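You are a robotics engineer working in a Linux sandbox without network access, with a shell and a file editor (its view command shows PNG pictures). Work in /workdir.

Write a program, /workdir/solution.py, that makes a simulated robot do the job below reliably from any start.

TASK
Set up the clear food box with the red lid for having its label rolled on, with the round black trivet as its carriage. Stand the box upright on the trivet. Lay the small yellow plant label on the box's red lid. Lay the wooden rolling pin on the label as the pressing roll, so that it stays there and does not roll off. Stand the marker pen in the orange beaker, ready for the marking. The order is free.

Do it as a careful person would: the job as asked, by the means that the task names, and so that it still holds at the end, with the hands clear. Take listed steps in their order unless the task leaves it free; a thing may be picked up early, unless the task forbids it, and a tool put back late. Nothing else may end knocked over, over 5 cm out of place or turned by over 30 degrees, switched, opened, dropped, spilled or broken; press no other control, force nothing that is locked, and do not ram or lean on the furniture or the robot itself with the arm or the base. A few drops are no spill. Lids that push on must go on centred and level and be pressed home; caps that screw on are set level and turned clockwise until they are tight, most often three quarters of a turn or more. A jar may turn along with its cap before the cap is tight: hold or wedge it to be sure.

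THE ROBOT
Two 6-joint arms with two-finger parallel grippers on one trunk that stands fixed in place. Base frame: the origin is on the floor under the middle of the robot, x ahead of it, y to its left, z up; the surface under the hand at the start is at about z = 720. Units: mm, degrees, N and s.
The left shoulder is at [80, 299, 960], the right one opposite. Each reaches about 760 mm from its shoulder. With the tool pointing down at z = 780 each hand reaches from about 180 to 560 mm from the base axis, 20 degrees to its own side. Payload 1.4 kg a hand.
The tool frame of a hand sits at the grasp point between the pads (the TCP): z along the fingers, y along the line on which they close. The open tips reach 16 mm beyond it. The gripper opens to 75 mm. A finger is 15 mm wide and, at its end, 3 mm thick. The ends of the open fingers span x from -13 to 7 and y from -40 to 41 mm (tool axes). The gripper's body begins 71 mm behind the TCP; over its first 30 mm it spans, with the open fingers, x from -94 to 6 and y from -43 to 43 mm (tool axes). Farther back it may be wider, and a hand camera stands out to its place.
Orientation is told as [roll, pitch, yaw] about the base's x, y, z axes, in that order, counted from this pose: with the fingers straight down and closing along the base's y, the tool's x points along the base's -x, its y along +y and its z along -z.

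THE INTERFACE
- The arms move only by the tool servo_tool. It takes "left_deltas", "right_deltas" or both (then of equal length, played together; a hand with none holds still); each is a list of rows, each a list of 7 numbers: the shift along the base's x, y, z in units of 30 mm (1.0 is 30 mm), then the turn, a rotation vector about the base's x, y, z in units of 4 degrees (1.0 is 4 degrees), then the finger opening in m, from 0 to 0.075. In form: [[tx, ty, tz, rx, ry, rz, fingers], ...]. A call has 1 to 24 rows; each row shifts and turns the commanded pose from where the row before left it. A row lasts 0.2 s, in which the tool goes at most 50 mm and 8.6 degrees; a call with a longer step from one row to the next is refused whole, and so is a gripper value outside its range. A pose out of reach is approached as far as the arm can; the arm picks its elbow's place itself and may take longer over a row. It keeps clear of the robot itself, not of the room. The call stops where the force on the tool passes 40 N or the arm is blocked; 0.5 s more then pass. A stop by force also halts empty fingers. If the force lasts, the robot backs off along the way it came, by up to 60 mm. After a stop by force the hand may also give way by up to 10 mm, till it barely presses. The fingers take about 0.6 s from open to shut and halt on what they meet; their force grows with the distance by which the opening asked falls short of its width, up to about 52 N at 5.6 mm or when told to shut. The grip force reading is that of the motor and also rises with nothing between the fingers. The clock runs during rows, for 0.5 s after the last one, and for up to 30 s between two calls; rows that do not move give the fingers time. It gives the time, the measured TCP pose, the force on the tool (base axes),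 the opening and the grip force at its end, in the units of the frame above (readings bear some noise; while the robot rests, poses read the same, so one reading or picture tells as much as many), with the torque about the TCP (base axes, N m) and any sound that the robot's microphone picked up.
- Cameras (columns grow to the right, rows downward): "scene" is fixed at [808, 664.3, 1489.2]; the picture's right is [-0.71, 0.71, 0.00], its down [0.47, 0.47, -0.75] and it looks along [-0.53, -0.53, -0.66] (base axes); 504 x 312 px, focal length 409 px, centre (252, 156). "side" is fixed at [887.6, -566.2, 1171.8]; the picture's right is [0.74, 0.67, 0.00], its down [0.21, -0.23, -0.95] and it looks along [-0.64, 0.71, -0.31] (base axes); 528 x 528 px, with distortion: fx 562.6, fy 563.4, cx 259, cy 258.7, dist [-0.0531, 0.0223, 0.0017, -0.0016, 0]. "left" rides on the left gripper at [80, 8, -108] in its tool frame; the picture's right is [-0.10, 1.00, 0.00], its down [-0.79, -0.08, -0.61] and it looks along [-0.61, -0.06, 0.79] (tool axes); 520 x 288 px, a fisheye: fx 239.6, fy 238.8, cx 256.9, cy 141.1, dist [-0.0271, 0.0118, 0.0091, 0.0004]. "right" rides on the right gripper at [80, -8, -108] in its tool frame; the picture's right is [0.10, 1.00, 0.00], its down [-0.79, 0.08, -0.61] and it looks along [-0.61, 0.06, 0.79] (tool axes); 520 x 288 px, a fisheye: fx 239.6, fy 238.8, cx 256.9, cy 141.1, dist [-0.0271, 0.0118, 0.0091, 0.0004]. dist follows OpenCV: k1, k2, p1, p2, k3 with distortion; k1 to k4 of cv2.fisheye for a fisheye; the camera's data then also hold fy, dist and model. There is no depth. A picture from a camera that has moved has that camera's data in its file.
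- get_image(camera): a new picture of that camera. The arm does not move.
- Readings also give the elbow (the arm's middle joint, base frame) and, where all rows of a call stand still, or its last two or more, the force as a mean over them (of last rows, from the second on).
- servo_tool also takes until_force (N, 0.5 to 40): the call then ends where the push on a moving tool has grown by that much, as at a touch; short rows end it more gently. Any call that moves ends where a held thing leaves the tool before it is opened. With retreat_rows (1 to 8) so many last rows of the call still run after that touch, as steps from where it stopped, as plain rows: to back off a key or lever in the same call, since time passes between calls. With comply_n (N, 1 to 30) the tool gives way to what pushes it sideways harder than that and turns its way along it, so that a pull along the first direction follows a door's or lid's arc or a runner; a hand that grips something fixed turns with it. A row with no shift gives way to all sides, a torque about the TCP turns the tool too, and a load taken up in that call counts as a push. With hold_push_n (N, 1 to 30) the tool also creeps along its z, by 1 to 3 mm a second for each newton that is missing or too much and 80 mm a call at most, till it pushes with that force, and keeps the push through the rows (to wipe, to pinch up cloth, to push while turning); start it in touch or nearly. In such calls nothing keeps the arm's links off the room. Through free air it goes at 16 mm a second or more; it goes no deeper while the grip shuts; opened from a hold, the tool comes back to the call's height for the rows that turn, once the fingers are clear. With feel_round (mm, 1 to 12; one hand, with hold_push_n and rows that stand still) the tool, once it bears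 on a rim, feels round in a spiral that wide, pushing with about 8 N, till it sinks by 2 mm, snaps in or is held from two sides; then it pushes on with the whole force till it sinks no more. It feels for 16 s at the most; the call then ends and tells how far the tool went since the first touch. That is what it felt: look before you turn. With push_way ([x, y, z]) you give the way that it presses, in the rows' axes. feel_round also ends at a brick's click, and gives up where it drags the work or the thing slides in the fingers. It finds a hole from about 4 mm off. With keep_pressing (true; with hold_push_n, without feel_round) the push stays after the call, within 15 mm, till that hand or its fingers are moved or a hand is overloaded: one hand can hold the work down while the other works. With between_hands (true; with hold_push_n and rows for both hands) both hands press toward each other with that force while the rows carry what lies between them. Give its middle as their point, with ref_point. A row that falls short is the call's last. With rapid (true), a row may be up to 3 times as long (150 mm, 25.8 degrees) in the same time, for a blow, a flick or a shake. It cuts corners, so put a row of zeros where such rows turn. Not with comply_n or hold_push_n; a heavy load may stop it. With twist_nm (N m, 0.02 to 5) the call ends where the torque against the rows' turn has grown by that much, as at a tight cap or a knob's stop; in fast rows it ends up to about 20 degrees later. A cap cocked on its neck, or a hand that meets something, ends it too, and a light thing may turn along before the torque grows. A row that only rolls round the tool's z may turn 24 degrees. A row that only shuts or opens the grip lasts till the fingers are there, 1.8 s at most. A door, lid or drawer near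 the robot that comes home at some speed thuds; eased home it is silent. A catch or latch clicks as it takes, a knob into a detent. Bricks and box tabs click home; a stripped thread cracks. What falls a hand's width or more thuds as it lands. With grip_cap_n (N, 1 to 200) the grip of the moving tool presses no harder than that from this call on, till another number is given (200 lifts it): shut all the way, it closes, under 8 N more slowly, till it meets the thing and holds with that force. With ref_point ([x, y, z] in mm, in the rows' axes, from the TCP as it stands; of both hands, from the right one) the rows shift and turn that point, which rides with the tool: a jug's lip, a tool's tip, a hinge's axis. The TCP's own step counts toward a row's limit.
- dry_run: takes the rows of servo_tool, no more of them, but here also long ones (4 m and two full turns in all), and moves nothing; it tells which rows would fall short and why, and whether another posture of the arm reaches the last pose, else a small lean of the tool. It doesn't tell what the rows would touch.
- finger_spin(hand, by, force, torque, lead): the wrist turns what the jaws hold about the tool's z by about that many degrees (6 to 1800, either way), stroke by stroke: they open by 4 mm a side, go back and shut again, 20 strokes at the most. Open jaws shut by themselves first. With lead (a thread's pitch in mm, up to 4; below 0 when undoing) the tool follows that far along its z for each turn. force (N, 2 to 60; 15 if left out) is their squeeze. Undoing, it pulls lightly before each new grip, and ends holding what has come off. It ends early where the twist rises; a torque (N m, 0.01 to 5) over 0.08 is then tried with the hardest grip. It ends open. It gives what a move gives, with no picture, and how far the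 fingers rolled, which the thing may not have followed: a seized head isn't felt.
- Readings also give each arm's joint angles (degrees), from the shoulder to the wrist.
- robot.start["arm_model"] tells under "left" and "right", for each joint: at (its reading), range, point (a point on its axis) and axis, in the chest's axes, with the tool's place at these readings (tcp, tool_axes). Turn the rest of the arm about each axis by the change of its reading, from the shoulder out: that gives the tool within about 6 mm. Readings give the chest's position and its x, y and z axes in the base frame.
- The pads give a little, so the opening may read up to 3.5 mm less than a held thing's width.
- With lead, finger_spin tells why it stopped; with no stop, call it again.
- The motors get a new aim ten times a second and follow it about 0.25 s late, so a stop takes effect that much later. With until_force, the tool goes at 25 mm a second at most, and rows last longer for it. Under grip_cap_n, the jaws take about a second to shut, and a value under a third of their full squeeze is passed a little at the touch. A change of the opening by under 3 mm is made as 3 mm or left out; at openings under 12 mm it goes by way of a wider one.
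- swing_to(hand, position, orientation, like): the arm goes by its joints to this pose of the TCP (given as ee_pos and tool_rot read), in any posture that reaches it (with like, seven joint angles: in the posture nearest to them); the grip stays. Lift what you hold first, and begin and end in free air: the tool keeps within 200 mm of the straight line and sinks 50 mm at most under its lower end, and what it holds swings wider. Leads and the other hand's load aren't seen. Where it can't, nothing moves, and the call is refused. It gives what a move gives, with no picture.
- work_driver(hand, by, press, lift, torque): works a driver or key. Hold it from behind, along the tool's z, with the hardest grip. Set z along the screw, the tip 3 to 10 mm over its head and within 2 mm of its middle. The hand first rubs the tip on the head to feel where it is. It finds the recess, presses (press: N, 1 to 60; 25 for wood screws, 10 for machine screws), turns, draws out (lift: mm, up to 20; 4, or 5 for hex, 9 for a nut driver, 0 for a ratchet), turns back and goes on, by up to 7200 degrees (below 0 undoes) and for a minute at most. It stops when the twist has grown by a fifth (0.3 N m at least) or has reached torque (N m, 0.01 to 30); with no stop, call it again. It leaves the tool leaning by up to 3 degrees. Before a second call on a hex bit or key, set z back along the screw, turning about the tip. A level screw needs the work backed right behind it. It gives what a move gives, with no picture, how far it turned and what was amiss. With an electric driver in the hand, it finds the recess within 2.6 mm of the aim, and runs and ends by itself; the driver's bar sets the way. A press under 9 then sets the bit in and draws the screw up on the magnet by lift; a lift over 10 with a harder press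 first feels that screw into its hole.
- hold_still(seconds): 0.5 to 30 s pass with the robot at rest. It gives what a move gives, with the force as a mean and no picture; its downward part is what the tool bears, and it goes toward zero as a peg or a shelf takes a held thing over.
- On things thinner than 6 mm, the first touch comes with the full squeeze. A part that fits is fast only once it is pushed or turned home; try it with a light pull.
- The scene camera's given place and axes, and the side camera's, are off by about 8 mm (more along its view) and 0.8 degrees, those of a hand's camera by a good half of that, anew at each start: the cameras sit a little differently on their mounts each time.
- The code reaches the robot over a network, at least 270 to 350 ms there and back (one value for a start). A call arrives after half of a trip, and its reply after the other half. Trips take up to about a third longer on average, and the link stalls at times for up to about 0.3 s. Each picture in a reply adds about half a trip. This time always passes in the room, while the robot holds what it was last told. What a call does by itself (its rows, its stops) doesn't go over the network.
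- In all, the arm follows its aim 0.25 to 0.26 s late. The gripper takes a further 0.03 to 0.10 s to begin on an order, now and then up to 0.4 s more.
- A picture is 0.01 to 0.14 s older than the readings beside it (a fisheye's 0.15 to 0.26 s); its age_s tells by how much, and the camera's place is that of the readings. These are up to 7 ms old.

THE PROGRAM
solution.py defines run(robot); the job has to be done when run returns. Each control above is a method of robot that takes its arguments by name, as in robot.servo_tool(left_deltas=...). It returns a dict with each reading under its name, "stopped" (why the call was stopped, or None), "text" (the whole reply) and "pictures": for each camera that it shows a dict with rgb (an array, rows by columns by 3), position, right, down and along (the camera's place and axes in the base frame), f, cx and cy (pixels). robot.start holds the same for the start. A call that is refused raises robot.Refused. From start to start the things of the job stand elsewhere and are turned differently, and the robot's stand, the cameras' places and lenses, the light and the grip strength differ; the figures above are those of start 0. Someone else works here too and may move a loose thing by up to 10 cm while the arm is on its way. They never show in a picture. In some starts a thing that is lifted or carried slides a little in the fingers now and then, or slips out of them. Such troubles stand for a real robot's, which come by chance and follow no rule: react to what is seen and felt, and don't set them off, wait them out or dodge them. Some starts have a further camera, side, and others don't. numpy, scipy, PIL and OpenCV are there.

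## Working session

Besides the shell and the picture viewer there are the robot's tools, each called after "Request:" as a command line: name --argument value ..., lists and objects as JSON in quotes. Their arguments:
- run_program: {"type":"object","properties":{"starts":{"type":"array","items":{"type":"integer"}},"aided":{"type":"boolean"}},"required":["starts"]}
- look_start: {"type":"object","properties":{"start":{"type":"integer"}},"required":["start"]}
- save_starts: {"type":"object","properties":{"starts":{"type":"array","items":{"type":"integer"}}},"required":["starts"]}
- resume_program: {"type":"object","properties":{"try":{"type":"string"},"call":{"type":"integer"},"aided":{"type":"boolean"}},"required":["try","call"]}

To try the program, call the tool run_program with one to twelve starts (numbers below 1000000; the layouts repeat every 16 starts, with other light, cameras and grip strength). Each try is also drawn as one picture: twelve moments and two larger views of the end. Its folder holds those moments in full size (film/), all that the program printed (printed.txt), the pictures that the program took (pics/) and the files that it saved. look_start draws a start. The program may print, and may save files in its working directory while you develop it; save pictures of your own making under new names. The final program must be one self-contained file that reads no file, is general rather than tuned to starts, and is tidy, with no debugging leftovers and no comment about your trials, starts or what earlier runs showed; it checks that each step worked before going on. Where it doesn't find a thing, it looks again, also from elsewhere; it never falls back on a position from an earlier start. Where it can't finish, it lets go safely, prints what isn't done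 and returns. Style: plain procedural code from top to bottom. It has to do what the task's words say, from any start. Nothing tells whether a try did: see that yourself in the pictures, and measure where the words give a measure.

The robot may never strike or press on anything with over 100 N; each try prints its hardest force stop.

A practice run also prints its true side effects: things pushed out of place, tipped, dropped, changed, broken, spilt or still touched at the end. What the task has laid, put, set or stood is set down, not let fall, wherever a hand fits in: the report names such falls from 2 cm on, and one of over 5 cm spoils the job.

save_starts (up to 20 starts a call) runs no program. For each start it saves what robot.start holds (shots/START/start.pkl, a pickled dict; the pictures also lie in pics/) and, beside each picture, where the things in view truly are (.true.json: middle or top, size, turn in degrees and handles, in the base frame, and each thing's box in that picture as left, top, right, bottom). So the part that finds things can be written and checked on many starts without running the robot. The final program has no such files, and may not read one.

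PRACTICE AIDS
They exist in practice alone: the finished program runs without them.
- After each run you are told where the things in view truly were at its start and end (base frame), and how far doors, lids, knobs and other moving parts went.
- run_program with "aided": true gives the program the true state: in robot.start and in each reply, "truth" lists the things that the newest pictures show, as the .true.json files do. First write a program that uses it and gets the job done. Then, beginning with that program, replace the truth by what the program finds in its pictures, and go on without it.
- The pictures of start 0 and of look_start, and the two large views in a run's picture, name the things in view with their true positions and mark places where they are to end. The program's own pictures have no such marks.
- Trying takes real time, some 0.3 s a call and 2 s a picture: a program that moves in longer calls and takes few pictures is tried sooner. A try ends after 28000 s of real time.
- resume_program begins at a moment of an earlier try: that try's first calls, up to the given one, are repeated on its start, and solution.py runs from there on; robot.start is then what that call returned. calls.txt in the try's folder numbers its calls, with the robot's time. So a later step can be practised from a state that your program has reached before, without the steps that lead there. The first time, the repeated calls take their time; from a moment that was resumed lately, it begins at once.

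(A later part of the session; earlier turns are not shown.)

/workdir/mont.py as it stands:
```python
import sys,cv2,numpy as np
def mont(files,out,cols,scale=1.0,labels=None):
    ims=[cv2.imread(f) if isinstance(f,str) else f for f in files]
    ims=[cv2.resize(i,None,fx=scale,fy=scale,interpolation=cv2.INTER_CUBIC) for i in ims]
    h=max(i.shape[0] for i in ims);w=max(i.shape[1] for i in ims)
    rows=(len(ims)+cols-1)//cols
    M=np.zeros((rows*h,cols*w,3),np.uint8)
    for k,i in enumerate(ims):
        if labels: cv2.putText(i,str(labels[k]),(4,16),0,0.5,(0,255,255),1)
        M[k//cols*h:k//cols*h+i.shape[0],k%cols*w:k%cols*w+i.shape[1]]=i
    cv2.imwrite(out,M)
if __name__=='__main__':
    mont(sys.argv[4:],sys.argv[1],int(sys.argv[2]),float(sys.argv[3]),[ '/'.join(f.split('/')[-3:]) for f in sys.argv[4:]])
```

Request:
run_program --starts '[208,209,210,211,212,213,214,215]'

```text
start 208: the program ran to its end; ended at 385 s after 282 calls; force stops 0; side effects: none; picture: runs/048_start208/film.png
truly, at the start (base frame, mm): food box middle [440.0, -119.0, 750.0], turned -90.0 degrees; trivet middle [450.0, 61.0, 729.0], turned -90.0 degrees; plant label middle [550.0, 221.0, 813.0], turned -90.0 degrees; lid middle [440.0, -119.0, 779.0], turned -90.0 degrees; rolling pin middle [282.0, 130.0, 748.0], turned 93.0 degrees; marker pen middle [425.0, 305.0, 729.0], turned 90.0 degrees; orange beaker middle [422.0, 479.0, 778.0], turned -23.0 degrees; measuring jug middle [650.0, -279.0, 792.0], turned -110.0 degrees; hand scoop middle [665.0, -114.0, 741.0], turned -4.0 degrees; tumbler middle [550.0, 221.0, 766.0], turned -90.0 degrees; kitchen scale tare button middle [664.0, 16.0, 739.0], slid to -0.0 (shut 0.0, open 2.0)
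truly, at the end (base frame, mm): food box middle [454.0, 62.0, 768.0], turned -88.0 degrees; trivet middle [450.0, 61.0, 729.0], turned -90.0 degrees; plant label middle [454.0, 29.0, 806.0], turned -178.0 degrees; lid middle [454.0, 62.0, 797.0], turned -87.0 degrees; rolling pin middle [453.0, 40.0, 834.0], turned 92.0 degrees; marker pen middle [434.0, 470.0, 790.0], turned 142.0 degrees; orange beaker middle [422.0, 479.0, 778.0], turned -23.0 degrees; tumbler middle [550.0, 221.0, 766.0], turned -90.0 degrees; measuring jug middle [650.0, -279.0, 792.0], turned -110.0 degrees; blue canister cap middle [759.0, 397.0, 907.0], turned -87.0 degrees
truly, parts that move: kitchen scale tare button slides from 0 (shut) to 2 (open) mm: -0 at the start, -0 to -0 on the way, -0 at the end
Done.

start 209: the program ran to its end; ended at 416 s after 296 calls; force stops 0; side effects: none; picture: runs/048_start209/film.png
truly, at the start (base frame, mm): food box middle [490.0, -222.0, 750.0], turned -90.0 degrees; trivet middle [545.0, -37.0, 729.0], turned 1.0 degrees; plant label middle [600.0, 118.0, 813.0], turned -90.0 degrees; lid middle [490.0, -222.0, 779.0], turned -90.0 degrees; rolling pin middle [387.0, -118.0, 748.0], turned 88.0 degrees; marker pen middle [361.0, 196.0, 729.0], turned 59.0 degrees; orange beaker middle [527.0, 321.0, 778.0], turned -53.0 degrees
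truly, at the end (base frame, mm): food box middle [548.0, -37.0, 768.0], turned -74.0 degrees; trivet middle [545.0, -37.0, 729.0], turned 1.0 degrees; plant label middle [548.0, -79.0, 806.0], turned -144.0 degrees; lid middle [548.0, -37.0, 797.0], turned -74.0 degrees; rolling pin middle [550.0, -65.0, 835.0], turned 106.0 degrees; marker pen middle [543.0, 318.0, 790.0], turned 163.0 degrees; orange beaker middle [527.0, 321.0, 778.0], turned -53.0 degrees; measuring jug middle [700.0, -382.0, 792.0], turned -110.0 degrees; tumbler middle [600.0, 118.0, 766.0], turned -90.0 degrees
truly, parts that move: kitchen scale tare button slides from 0 (shut) to 2 (open) mm: -0 at the start, -0 to -0 on the way, -0 at the end
Done.

start 210: the program ran to its end; ended at 599 s after 425 calls; force stops 0; side effects: none; picture: runs/048_start210/film.png
truly, at the start (base frame, mm): food box middle [490.0, -192.0, 750.0], turned -90.0 degrees; trivet middle [500.0, -12.0, 729.0], turned -90.0 degrees; plant label middle [600.0, 148.0, 813.0], turned -90.0 degrees; lid middle [490.0, -192.0, 779.0], turned -90.0 degrees; rolling pin middle [350.0, -2.0, 748.0], turned -90.0 degrees; marker pen middle [477.0, 216.0, 729.0], turned -138.0 degrees; orange beaker middle [514.0, 380.0, 778.0], turned -119.0 degrees; measuring jug middle [700.0, -353.0, 792.0], turned -110.0 degrees; hand scoop middle [715.0, -187.0, 741.0], turned -4.0 degrees; tumbler middle [600.0, 148.0, 766.0], turned -90.0 degrees
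truly, at the end (base frame, mm): food box middle [502.0, -11.0, 768.0], turned -88.0 degrees; trivet middle [500.0, -12.0, 729.0], turned -90.0 degrees; plant label middle [502.0, -45.0, 806.0], turned -178.0 degrees; lid middle [502.0, -11.0, 797.0], turned -88.0 degrees; rolling pin middle [503.0, -36.0, 835.0], turned -89.0 degrees; marker pen middle [526.0, 379.0, 789.0], turned -24.0 degrees; orange beaker middle [514.0, 380.0, 778.0], turned -119.0 degrees; tumbler middle [600.0, 148.0, 766.0], turned -90.0 degrees; measuring jug middle [700.0, -353.0, 792.0], turned -110.0 degrees
truly, parts that move: kitchen scale tare button slides from 0 (shut) to 2 (open) mm: -0 at the start, -0 to -0 on the way, -0 at the end
Done.

start 211: the program ran to its end; ended at 453 s after 301 calls; force stops 0; side effects: none; picture: runs/048_start211/film.png
truly, at the start (base frame, mm): food box middle [440.0, -252.0, 750.0], turned -90.0 degrees; trivet middle [450.0, -72.0, 729.0], turned -90.0 degrees; plant label middle [550.0, 88.0, 813.0], turned -90.0 degrees; lid middle [440.0, -252.0, 779.0], turned -90.0 degrees; rolling pin middle [286.0, -141.0, 748.0], turned -94.0 degrees; marker pen middle [356.0, 202.0, 729.0], turned -6.0 degrees; orange beaker middle [466.0, 344.0, 778.0], turned 93.0 degrees; tumbler middle [550.0, 88.0, 766.0], turned -90.0 degrees
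truly, at the end (base frame, mm): food box middle [455.0, -72.0, 768.0], turned -90.0 degrees; trivet middle [450.0, -72.0, 729.0], turned -90.0 degrees; plant label middle [455.0, -106.0, 806.0], turned -179.0 degrees; lid middle [455.0, -72.0, 797.0], turned -90.0 degrees; rolling pin middle [447.0, -100.0, 834.0], turned -91.0 degrees; marker pen middle [479.0, 351.0, 790.0], turned 52.0 degrees; orange beaker middle [466.0, 344.0, 778.0], turned 93.0 degrees; measuring jug middle [650.0, -412.0, 792.0], turned -110.0 degrees; tumbler middle [550.0, 88.0, 766.0], turned -90.0 degrees; hand scoop middle [665.0, -247.0, 741.0], turned -4.0 degrees; blue canister cap middle [759.0, 263.0, 907.0], turned -87.0 degrees
truly, parts that move: kitchen scale tare button slides from 0 (shut) to 2 (open) mm: -0 at the start, -0 to -0 on the way, -0 at the end
Done.

start 212: the program ran to its end; ended at 538 s after 324 calls; force stops 0; side effects: none; picture: runs/048_start212/film.png
truly, at the start (base frame, mm): food box middle [490.0, -207.0, 750.0], turned -90.0 degrees; trivet middle [500.0, -27.0, 729.0], turned -90.0 degrees; plant label middle [600.0, 133.0, 813.0], turned -90.0 degrees; lid middle [490.0, -207.0, 779.0], turned -90.0 degrees; rolling pin middle [350.0, -17.0, 748.0], turned -90.0 degrees; marker pen middle [439.0, 241.0, 729.0], turned 105.0 degrees; orange beaker middle [508.0, 392.0, 778.0], turned -123.0 degrees; measuring jug middle [700.0, -367.0, 792.0], turned -110.0 degrees; hand scoop middle [715.0, -202.0, 741.0], turned -4.0 degrees; tumbler middle [600.0, 133.0, 766.0], turned -90.0 degrees; kitchen scale tare button middle [714.0, -72.0, 739.0], slid to -0.0 (shut 0.0, open 2.0)
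truly, at the end (base frame, mm): food box middle [501.0, -28.0, 768.0], turned -89.0 degrees; trivet middle [500.0, -27.0, 729.0], turned -90.0 degrees; plant label middle [502.0, -67.0, 806.0], turned -180.0 degrees; lid middle [501.0, -28.0, 797.0], turned -89.0 degrees; rolling pin middle [502.0, -61.0, 835.0], turned -90.0 degrees; marker pen middle [519.0, 380.0, 790.0], turned 134.0 degrees; orange beaker middle [508.0, 392.0, 778.0], turned -123.0 degrees; tumbler middle [600.0, 133.0, 766.0], turned -90.0 degrees; measuring jug middle [700.0, -367.0, 792.0], turned -110.0 degrees
truly, parts that move: kitchen scale tare button slides from 0 (shut) to 2 (open) mm: -0 at the start, -0 to -0 on the way, -0 at the end
Done.

start 213: the program ran to its end; ended at 438 s after 317 calls; force stops 0; side effects: none; picture: runs/048_start213/film.png
truly, at the start (base frame, mm): food box middle [490.0, -260.0, 750.0], turned -90.0 degrees; trivet middle [500.0, -80.0, 729.0], turned -90.0 degrees; plant label middle [600.0, 80.0, 813.0], turned -90.0 degrees; lid middle [490.0, -260.0, 779.0], turned -90.0 degrees; rolling pin middle [350.0, -70.0, 748.0], turned -90.0 degrees; marker pen middle [453.0, 126.0, 729.0], turned -123.0 degrees; orange beaker middle [575.0, 210.0, 778.0], turned -23.0 degrees; tumbler middle [600.0, 80.0, 766.0], turned -90.0 degrees
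truly, at the end (base frame, mm): food box middle [499.0, -77.0, 768.0], turned -88.0 degrees; trivet middle [500.0, -80.0, 729.0], turned -90.0 degrees; plant label middle [490.0, -113.0, 806.0], turned -167.0 degrees; lid middle [499.0, -77.0, 797.0], turned -88.0 degrees; rolling pin middle [491.0, -103.0, 834.0], turned -88.0 degrees; marker pen middle [590.0, 209.0, 790.0], turned 5.0 degrees; orange beaker middle [576.0, 210.0, 778.0], turned -23.0 degrees; measuring jug middle [700.0, -420.0, 792.0], turned -110.0 degrees; tumbler middle [600.0, 80.0, 766.0], turned -90.0 degrees
truly, parts that move: kitchen scale tare button slides from 0 (shut) to 2 (open) mm: -0 at the start, -0 to -0 on the way, -0 at the end
Done.

start 214: the program ran to its end; ended at 638 s after 461 calls; force stops 0; side effects: none; picture: runs/048_start214/film.png
truly, at the start (base frame, mm): food box middle [440.0, -150.0, 750.0], turned -90.0 degrees; trivet middle [450.0, 30.0, 729.0], turned -90.0 degrees; plant label middle [550.0, 190.0, 813.0], turned -90.0 degrees; lid middle [440.0, -150.0, 779.0], turned -90.0 degrees; rolling pin middle [291.0, 47.0, 748.0], turned -87.0 degrees; marker pen middle [398.0, 256.0, 729.0], turned 51.0 degrees; orange beaker middle [413.0, 402.0, 778.0], turned 139.0 degrees; measuring jug middle [650.0, -310.0, 792.0], turned -110.0 degrees; hand scoop middle [665.0, -145.0, 741.0], turned -4.0 degrees; tumbler middle [550.0, 190.0, 766.0], turned -90.0 degrees
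truly, at the end (base frame, mm): food box middle [452.0, 31.0, 768.0], turned -89.0 degrees; trivet middle [450.0, 30.0, 729.0], turned -90.0 degrees; plant label middle [455.0, -7.0, 806.0], turned -178.0 degrees; lid middle [452.0, 31.0, 797.0], turned -89.0 degrees; rolling pin middle [456.0, 4.0, 834.0], turned -89.0 degrees; marker pen middle [430.0, 395.0, 790.0], turned 169.0 degrees; orange beaker middle [414.0, 402.0, 778.0], turned 139.0 degrees; tumbler middle [550.0, 190.0, 766.0], turned -90.0 degrees; measuring jug middle [650.0, -310.0, 792.0], turned -110.0 degrees; blue canister cap middle [759.0, 365.0, 907.0], turned -87.0 degrees
truly, parts that move: kitchen scale tare button slides from 0 (shut) to 2 (open) mm: -0 at the start, -0 to -0 on the way, -0 at the end
Done.

start 215: the program ran to its end; ended at 425 s after 296 calls; force stops 0; side effects: none; picture: runs/048_start215/film.png
truly, at the start (base frame, mm): food box middle [530.0, -240.0, 750.0], turned -90.0 degrees; trivet middle [540.0, -60.0, 729.0], turned -90.0 degrees; plant label middle [640.0, 100.0, 813.0], turned -90.0 degrees; lid middle [530.0, -240.0, 779.0], turned -90.0 degrees; rolling pin middle [378.0, 22.0, 748.0], turned -97.0 degrees; marker pen middle [476.0, 182.0, 729.0], turned 71.0 degrees; orange beaker middle [635.0, 212.0, 778.0], turned 114.0 degrees
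truly, at the end (base frame, mm): food box middle [539.0, -66.0, 768.0], turned -92.0 degrees; trivet middle [540.0, -60.0, 729.0], turned -90.0 degrees; plant label middle [527.0, -103.0, 806.0], turned -162.0 degrees; lid middle [539.0, -66.0, 797.0], turned -92.0 degrees; rolling pin middle [522.0, -89.0, 834.0], turned -92.0 degrees; marker pen middle [650.0, 218.0, 790.0], turned 35.0 degrees; orange beaker middle [636.0, 212.0, 778.0], turned 114.0 degrees; tumbler middle [640.0, 100.0, 766.0], turned -90.0 degrees
truly, parts that move: kitchen scale tare button slides from 0 (shut) to 2 (open) mm: -0 at the start, -0 to -0 on the way, -0 at the end
Done.
```

```bash
cd /workdir && python3 - <<'EOF'
import glob,cv2,numpy as np
ims=[]
for d in sorted(glob.glob('runs/04[78]_start2*')):
    f=sorted(glob.glob(d+'/film/*.png'))[-1]
    im=cv2.imread(f); h,w=im.shape[:2]
    im=cv2.resize(im,(400,int(400*h/w)),interpolation=cv2.INTER_AREA)
    cv2.putText(im,d[-3:],(5,20),0,0.7,(255,255,255),2)
    ims.append(im)
sheet=np.vstack([np.hstack(ims[i:i+4]) for i in range(0,16,4)])
cv2.imwrite('v/ends.png',sheet); print(sheet.shape)
EOF
for d in runs/04[78]_start2*; do echo $d $(cat $d/printed.txt) $(grep -vc -E 'servo_tool$|get_image$' $d/calls.txt); done; cmp solution.py runs/048_start215/solution.py && echo same
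```

```text
(1000, 1600, 3)
runs/047_start200 Done. 0
runs/047_start201 Done. 0
runs/047_start202 Done. 0
runs/047_start203 Done. 0
runs/047_start204 Done. 0
runs/047_start205 Done. 0
runs/047_start206 Done. 0
runs/047_start207 Done. 0
runs/048_start208 Done. 0
runs/048_start209 Done. 0
runs/048_start210 Done. 0
runs/048_start211 Done. 0
runs/048_start212 Done. 0
runs/048_start213 Done. 0
runs/048_start214 Done. 0
runs/048_start215 Done. 0
same
```

View /workdir/v/ends.png

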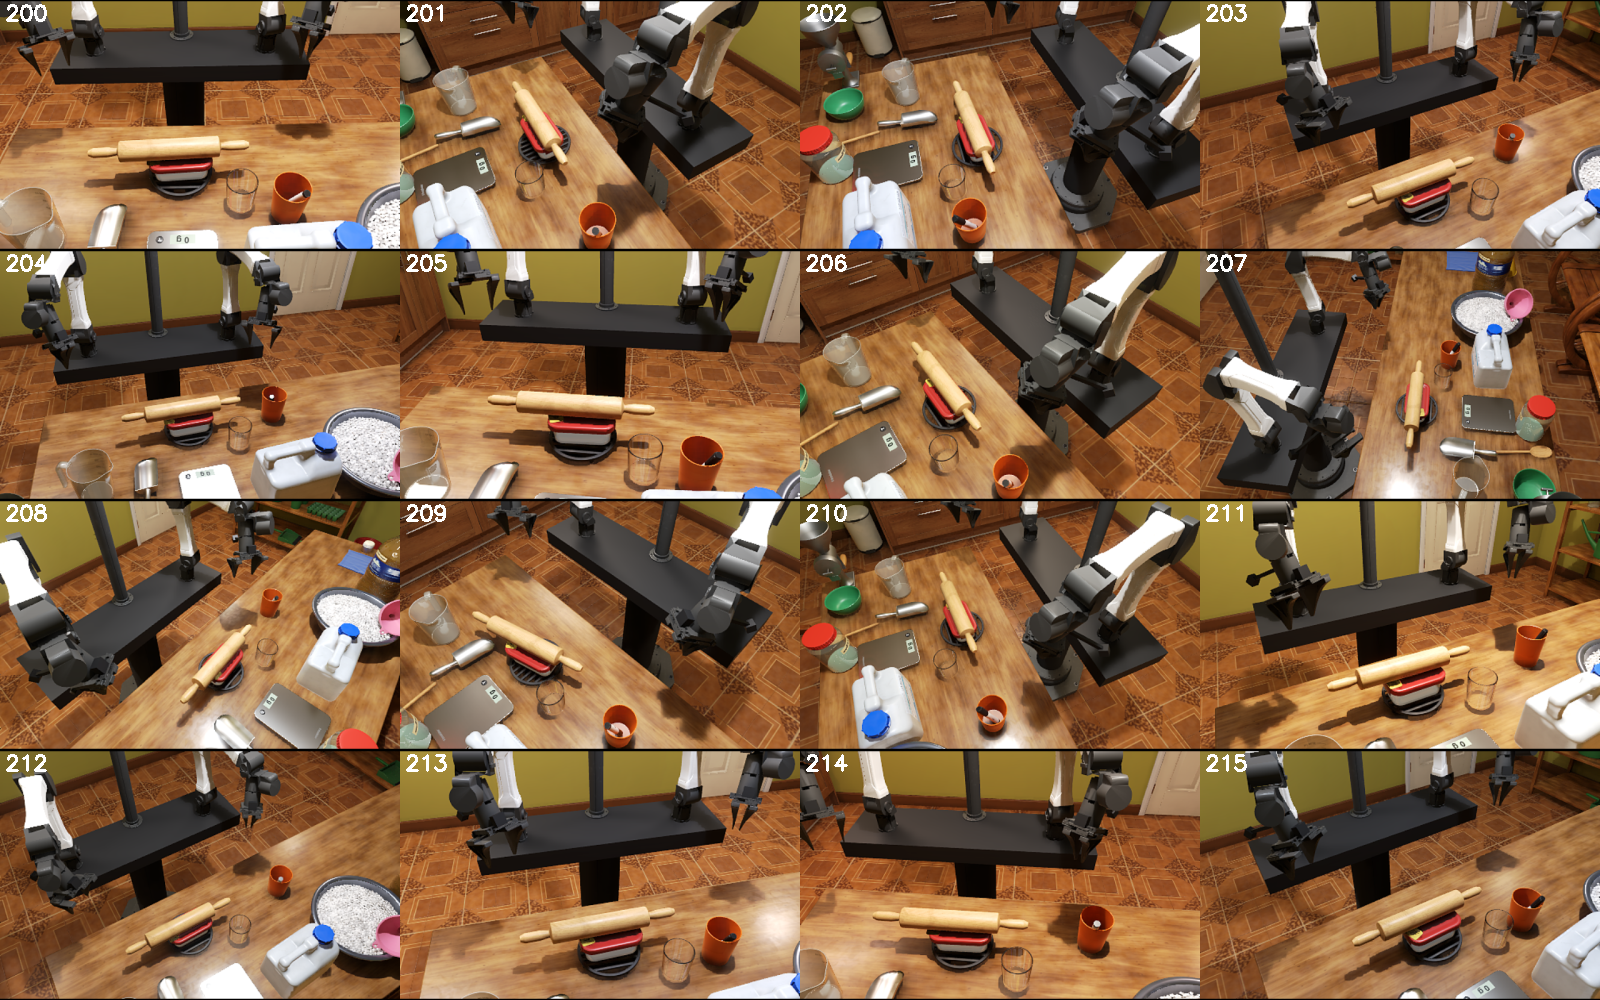

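View /workdir/runs/048_start214/film.png

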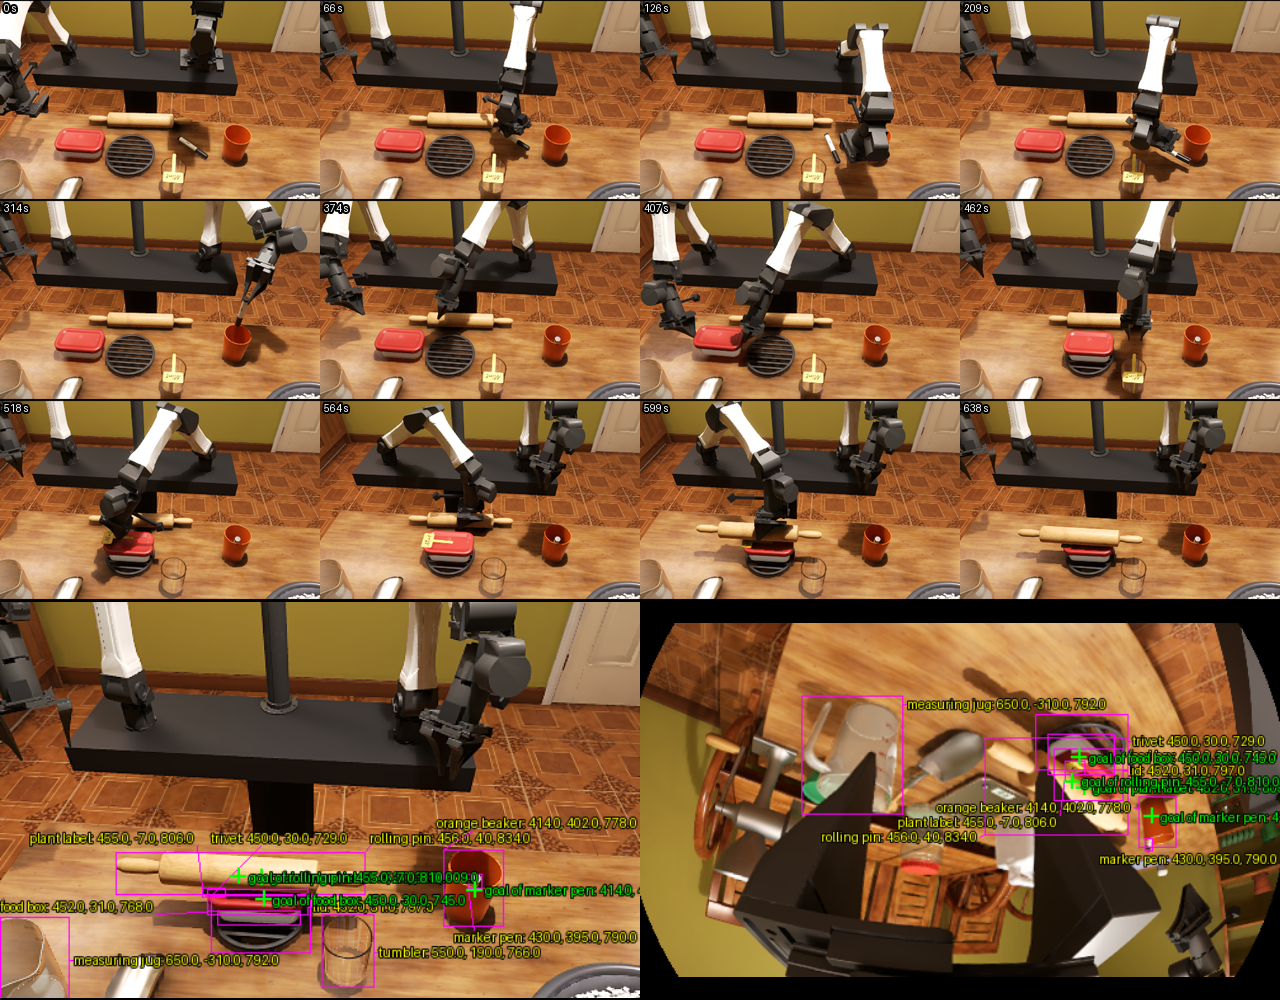

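View /workdir/runs/048_start210/film.png

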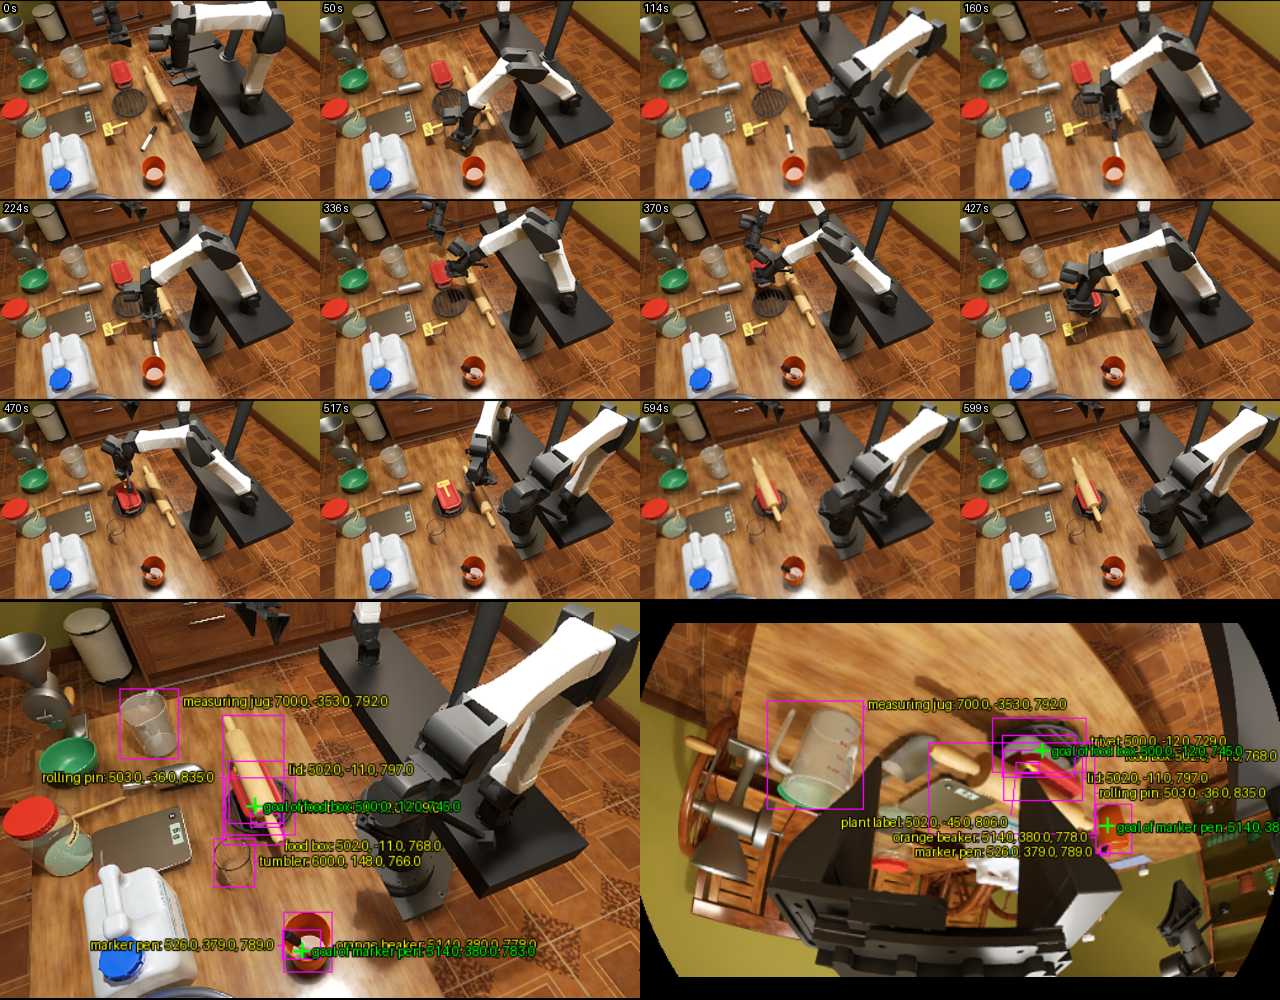

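```bash
cd /workdir && ls runs/048_start214/pics | head -20; ls runs/048_start214/pics | wc -l; cat show.py | head -30; for d in runs/047_start203 runs/047_start204 runs/047_start205 runs/048_start210 runs/048_start214 runs/048_start213 runs/047_start207 runs/048_start212; do ls $d/pics/*.png | wc -l; done
```

```text
000_left.json
000_left.png
000_right.json
000_right.png
000_scene.json
000_scene.png
000_side.json
000_side.png
004_left.json
004_left.png
005_left.json
005_left.png
006_right.json
006_right.png
007_right.json
007_right.png
008_scene.json
008_scene.png
009_side.json
009_side.png
656
"""python3 show.py run n:cam,... (n or cam may be *) [scale] [cols]: model edges over the logged pictures"""
import sys,os,pickle,types,glob
os.environ['OMP_NUM_THREADS']='1';os.environ['OPENBLAS_NUM_THREADS']='1'
import core
from core import *
from mont import mont
np.set_printoptions(precision=1,suppress=True,linewidth=200)
def load(run):
    if not os.path.isdir(run): run=sorted(glob.glob(f'/workdir/runs/{run}*'))[0]
    L=pickle.load(open(run+'/log.pkl','rb'))
    for e in L:
        for p in e['pics'].values():
            if p['rgb'].ndim<3: p['rgb']=cv2.imdecode(p['rgb'],1)
    return L
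def restore(e,which):
    world.clear();world.update(copy.deepcopy(e[which]));world['detail']={};world.setdefault('misses',dict.fromkeys(PARTS,0));world.setdefault('found_at',{})
    world['robot']=types.SimpleNamespace(get_image=lambda camera:{'pictures':{camera:e['pics'][camera]}})
def view_of(e,cam):
    v={"camera":cam,"picture":e['pics'][cam],"maps":material_maps(e['pics'][cam]['rgb'])};v['clear']=clear_pixels(v);v['shares']=e['shares'][cam];return v
def draw(e,cam,scale=2,gain=True):
    v=view_of(e,cam);rgb=v['picture']['rgb'][...,::-1]
    if gain: rgb=(255*(rgb/255.)**0.7).astype(np.uint8)
    img=cv2.resize(rgb,None,fx=scale,fy=scale,interpolation=cv2.INTER_CUBIC)
    names=sorted(set(world['axes'])-world['lost'])+['fingers']*(cam in HANDS)
    if names:
        px,nr,mat,own,shown,_=edge_model(v,names,world['state'],False)
        off,cl=nearest_edges(v,px,nr,mat,2)
        for p,s,o,c in zip(px,shown,off,cl):
            if np.abs(p).max()<3000:
                col=(255,128,0) if not s else (0,255,0) if c>.5 and abs(o)<1.3 else (0,255,255) if c>.15 and abs(o)<1.3 else (255,0,255)
256
286
287
304
328
226
226
232
```

```bash
cd /workdir && cat > sheet.py <<'EOF'
"""python3 sheet.py folder cam tmax [cols] [width]: one picture per look"""
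import sys,glob,os,cv2,numpy as np
d,cam,tmax=sys.argv[1],sys.argv[2],float(sys.argv[3]); cols=int(sys.argv[4]) if len(sys.argv)>4 else 6; W=int(sys.argv[5]) if len(sys.argv)>5 else 300
T={int(l.split()[0]):float(l.split()[1]) for l in open(d+'/calls.txt')}
fs=[(int(os.path.basename(f).split('_')[0]),f) for f in sorted(glob.glob(f'{d}/pics/*_{cam}.png'))]
ns={n for n,_ in fs}; ims=[]
for n,f in fs:
    t=T.get(n-1,0)
    if n+1 in ns or t>tmax: continue
    im=cv2.imread(f);h,w=im.shape[:2];im=cv2.resize(im,(W,int(W*h/w)),interpolation=cv2.INTER_AREA)
    cv2.putText(im,f'{n} {t:.0f}s',(3,14),0,0.5,(255,255,255),2);ims.append(im)
while len(ims)%cols: ims.append(np.zeros_like(ims[0]))
cv2.imwrite(f'v/sheet_{d[-3:]}.png',np.vstack([np.hstack(ims[i:i+cols]) for i in range(0,len(ims),cols)]))
EOF
python3 sheet.py runs/048_start214 left 345 6 280; python3 sheet.py runs/048_start210 left 320 6 280; python3 sheet.py runs/047_start205 left 310 6 280; python3 sheet.py runs/047_start204 left 290 6 280; python3 sheet.py runs/047_start203 left 230 6 280
```

```text
(no output)
```

View /workdir/v/sheet_214.png

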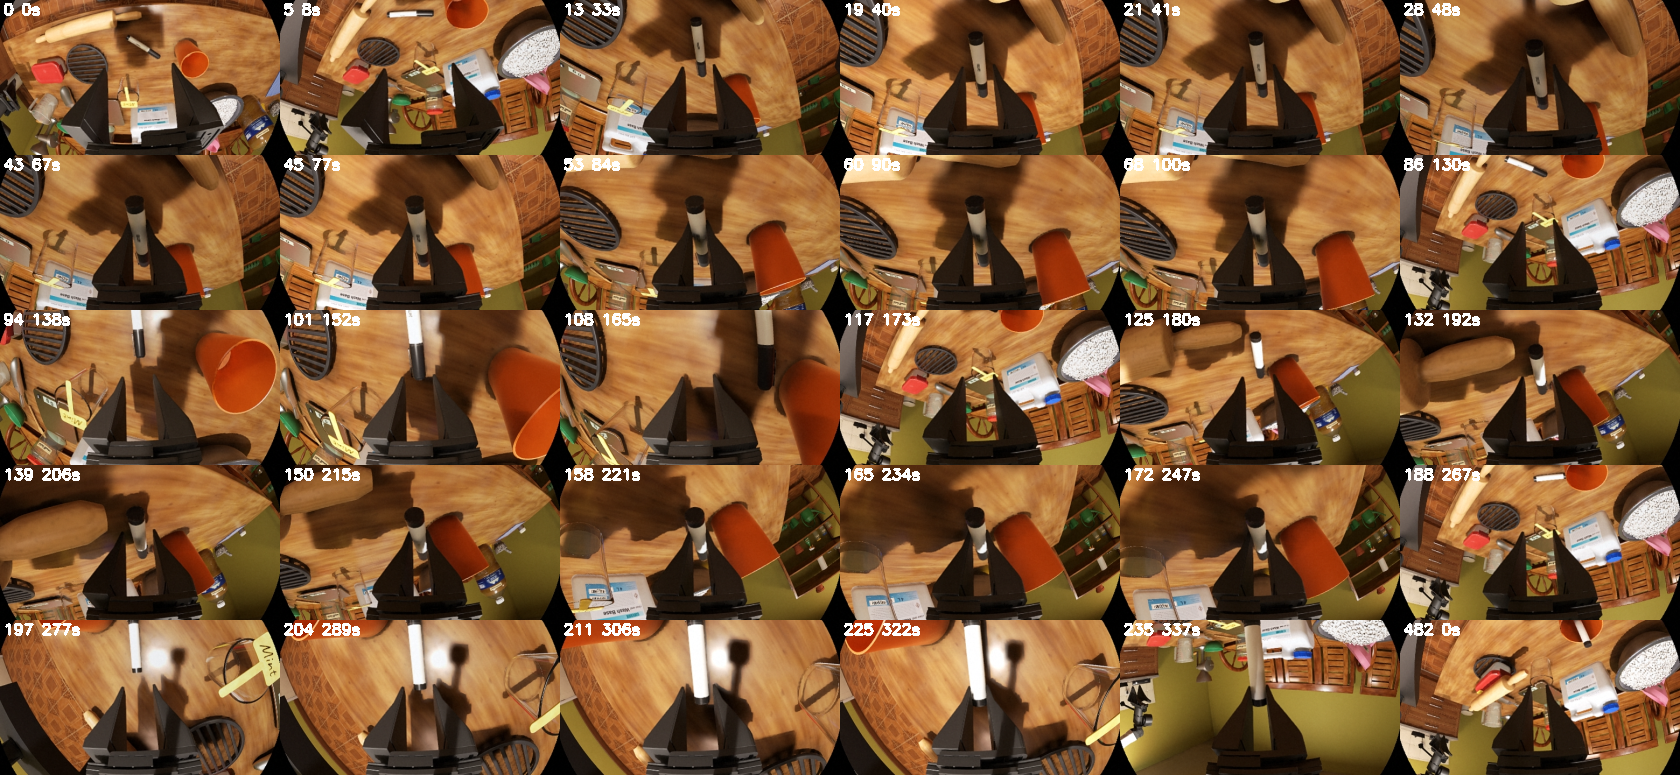

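View /workdir/v/sheet_210.png

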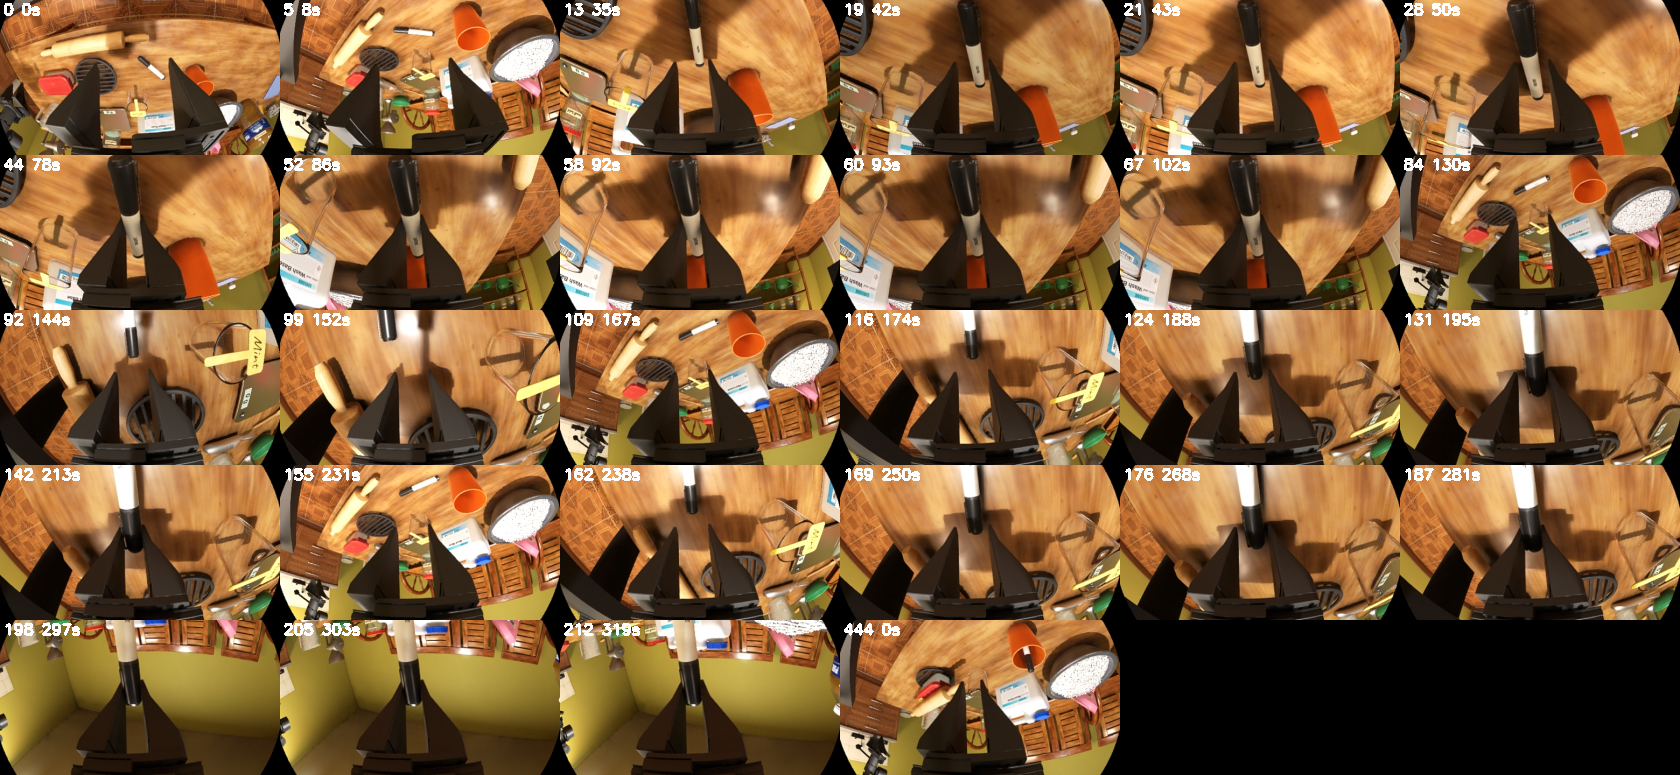

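View /workdir/v/sheet_205.png

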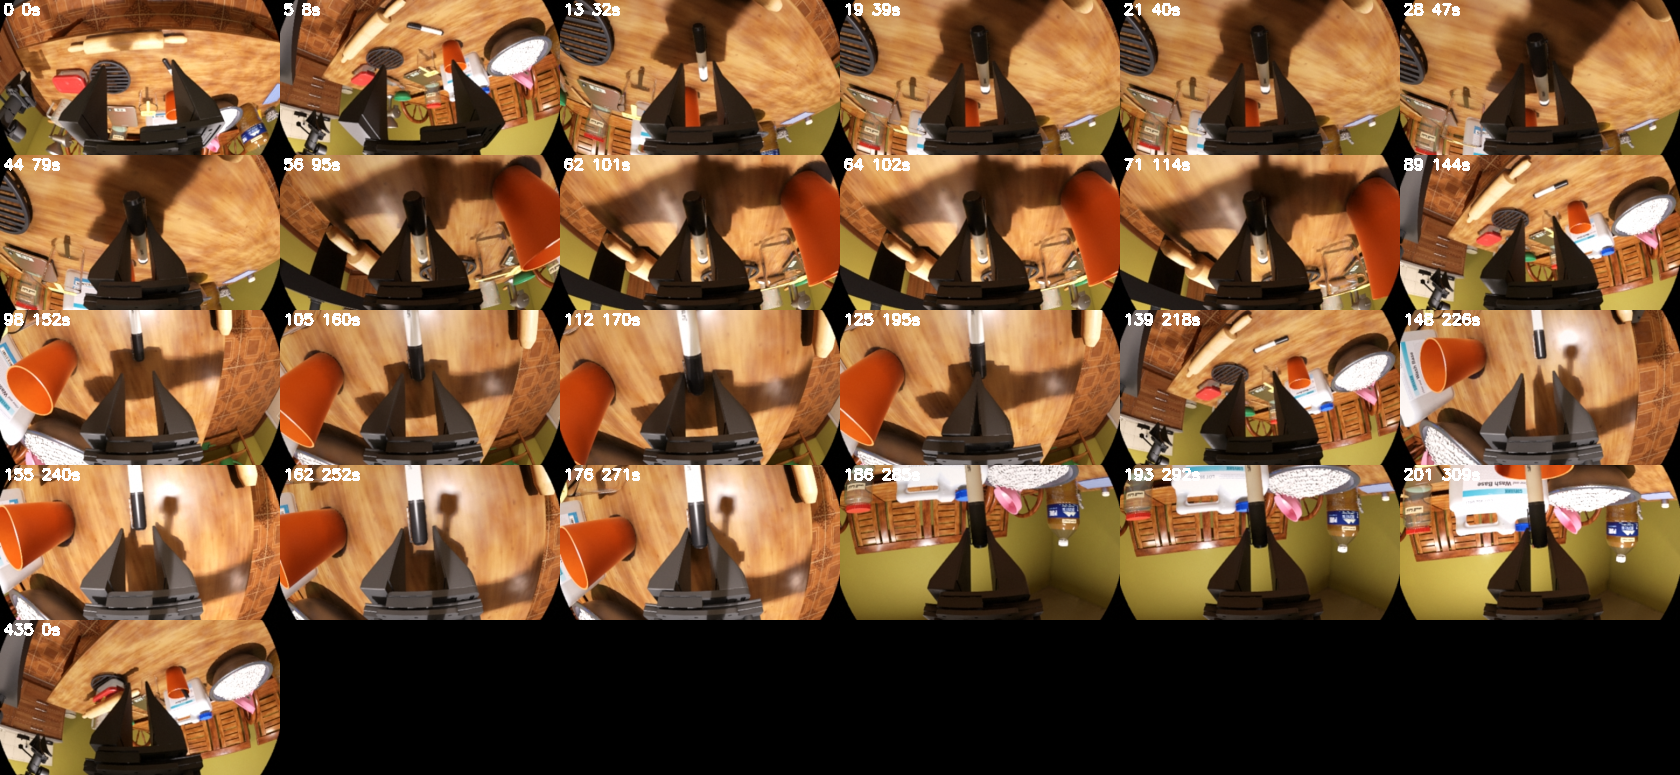

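View /workdir/v/sheet_204.png

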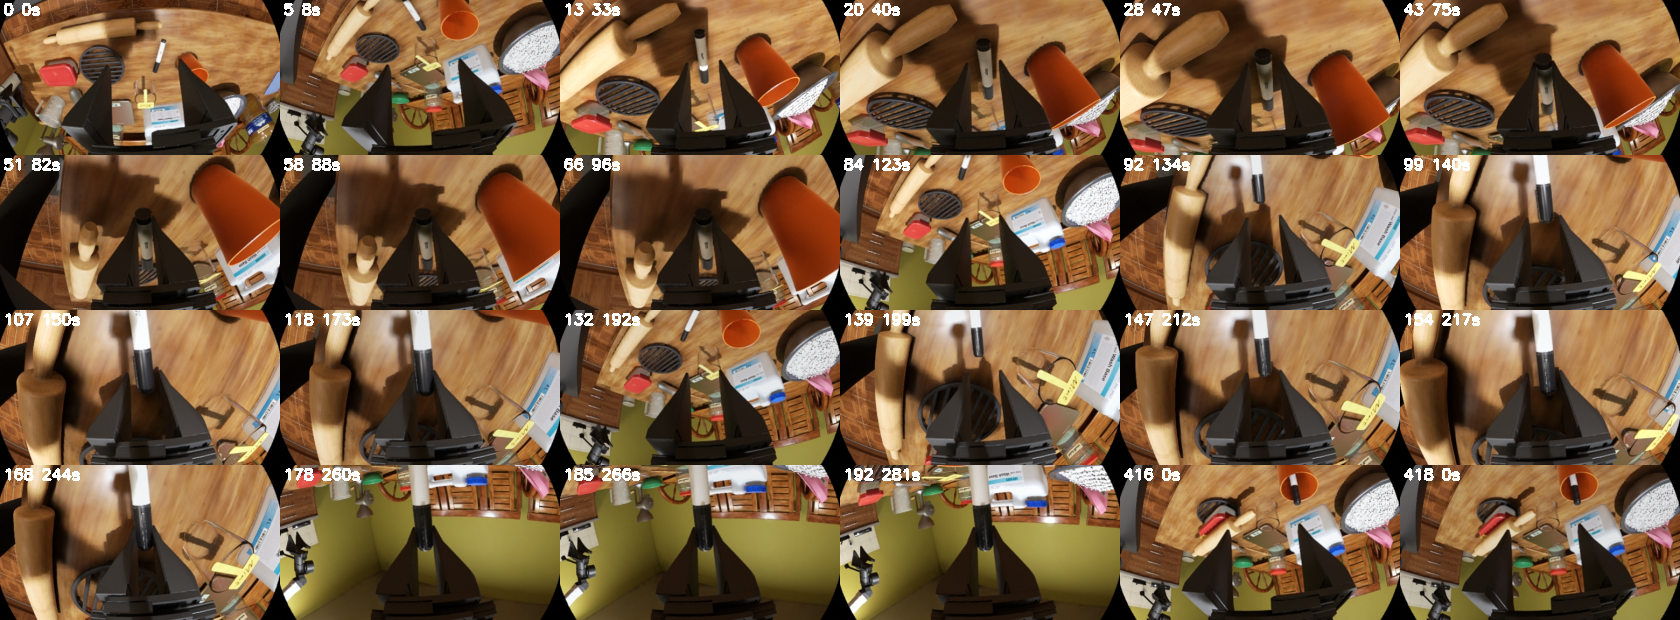

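View /workdir/v/sheet_203.png

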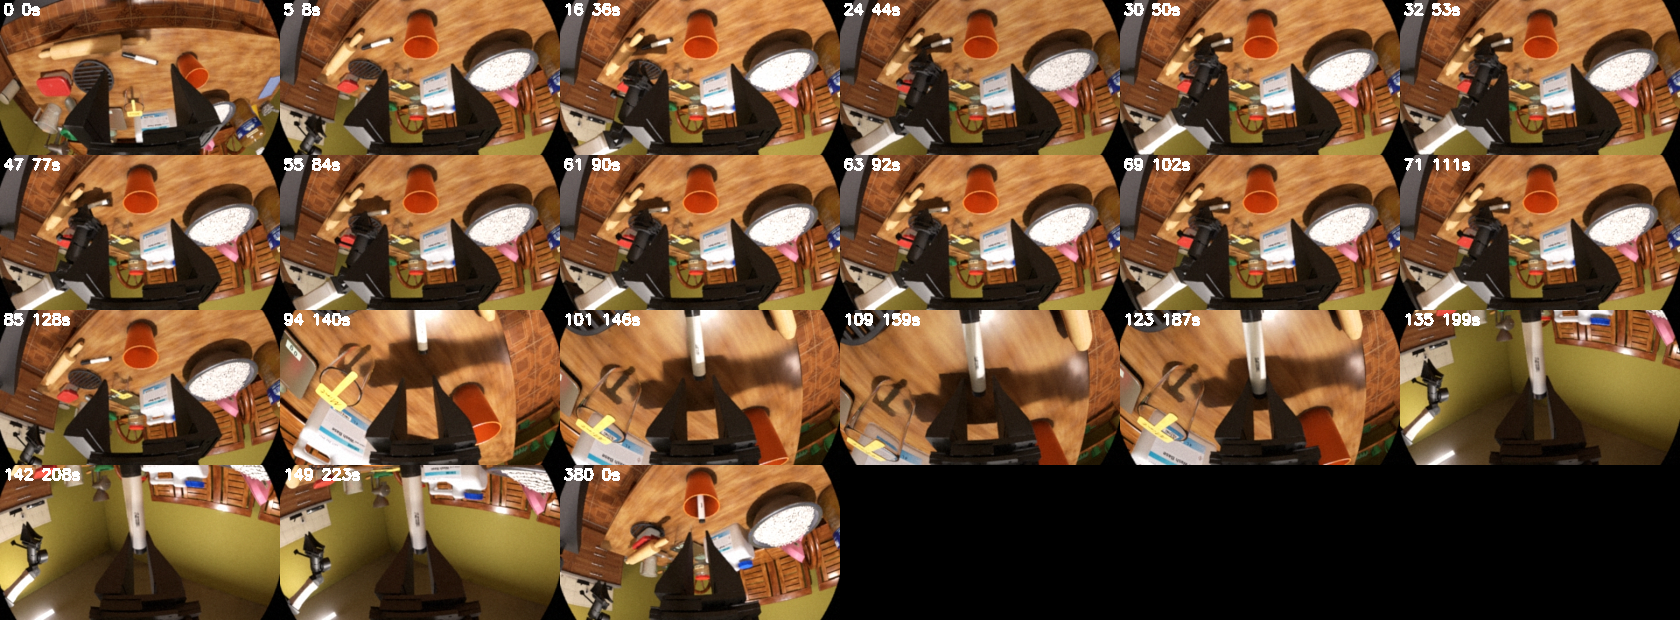

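```bash
cd /workdir && for d in runs/04[78]_start2*; do echo $d servo $(grep -c servo_tool $d/calls.txt) looks $(ls $d/pics/*_scene.png | wc -l); done; python3 sheet.py runs/047_start207 scene 900 7 240; python3 sheet.py runs/048_start212 scene 900 7 240; python3 sheet.py runs/048_start213 scene 900 7 240
```

```text
runs/047_start200 servo 99 looks 35
runs/047_start201 servo 88 looks 35
runs/047_start202 servo 94 looks 35
runs/047_start203 servo 110 looks 43
runs/047_start204 servo 117 looks 48
runs/047_start205 servo 132 looks 48
runs/047_start206 servo 90 looks 35
runs/047_start207 servo 100 looks 38
runs/048_start208 servo 78 looks 35
runs/048_start209 servo 92 looks 35
runs/048_start210 servo 125 looks 51
runs/048_start211 servo 97 looks 35
runs/048_start212 servo 96 looks 39
runs/048_start213 servo 95 looks 38
runs/048_start214 servo 137 looks 55
runs/048_start215 servo 91 looks 35
```

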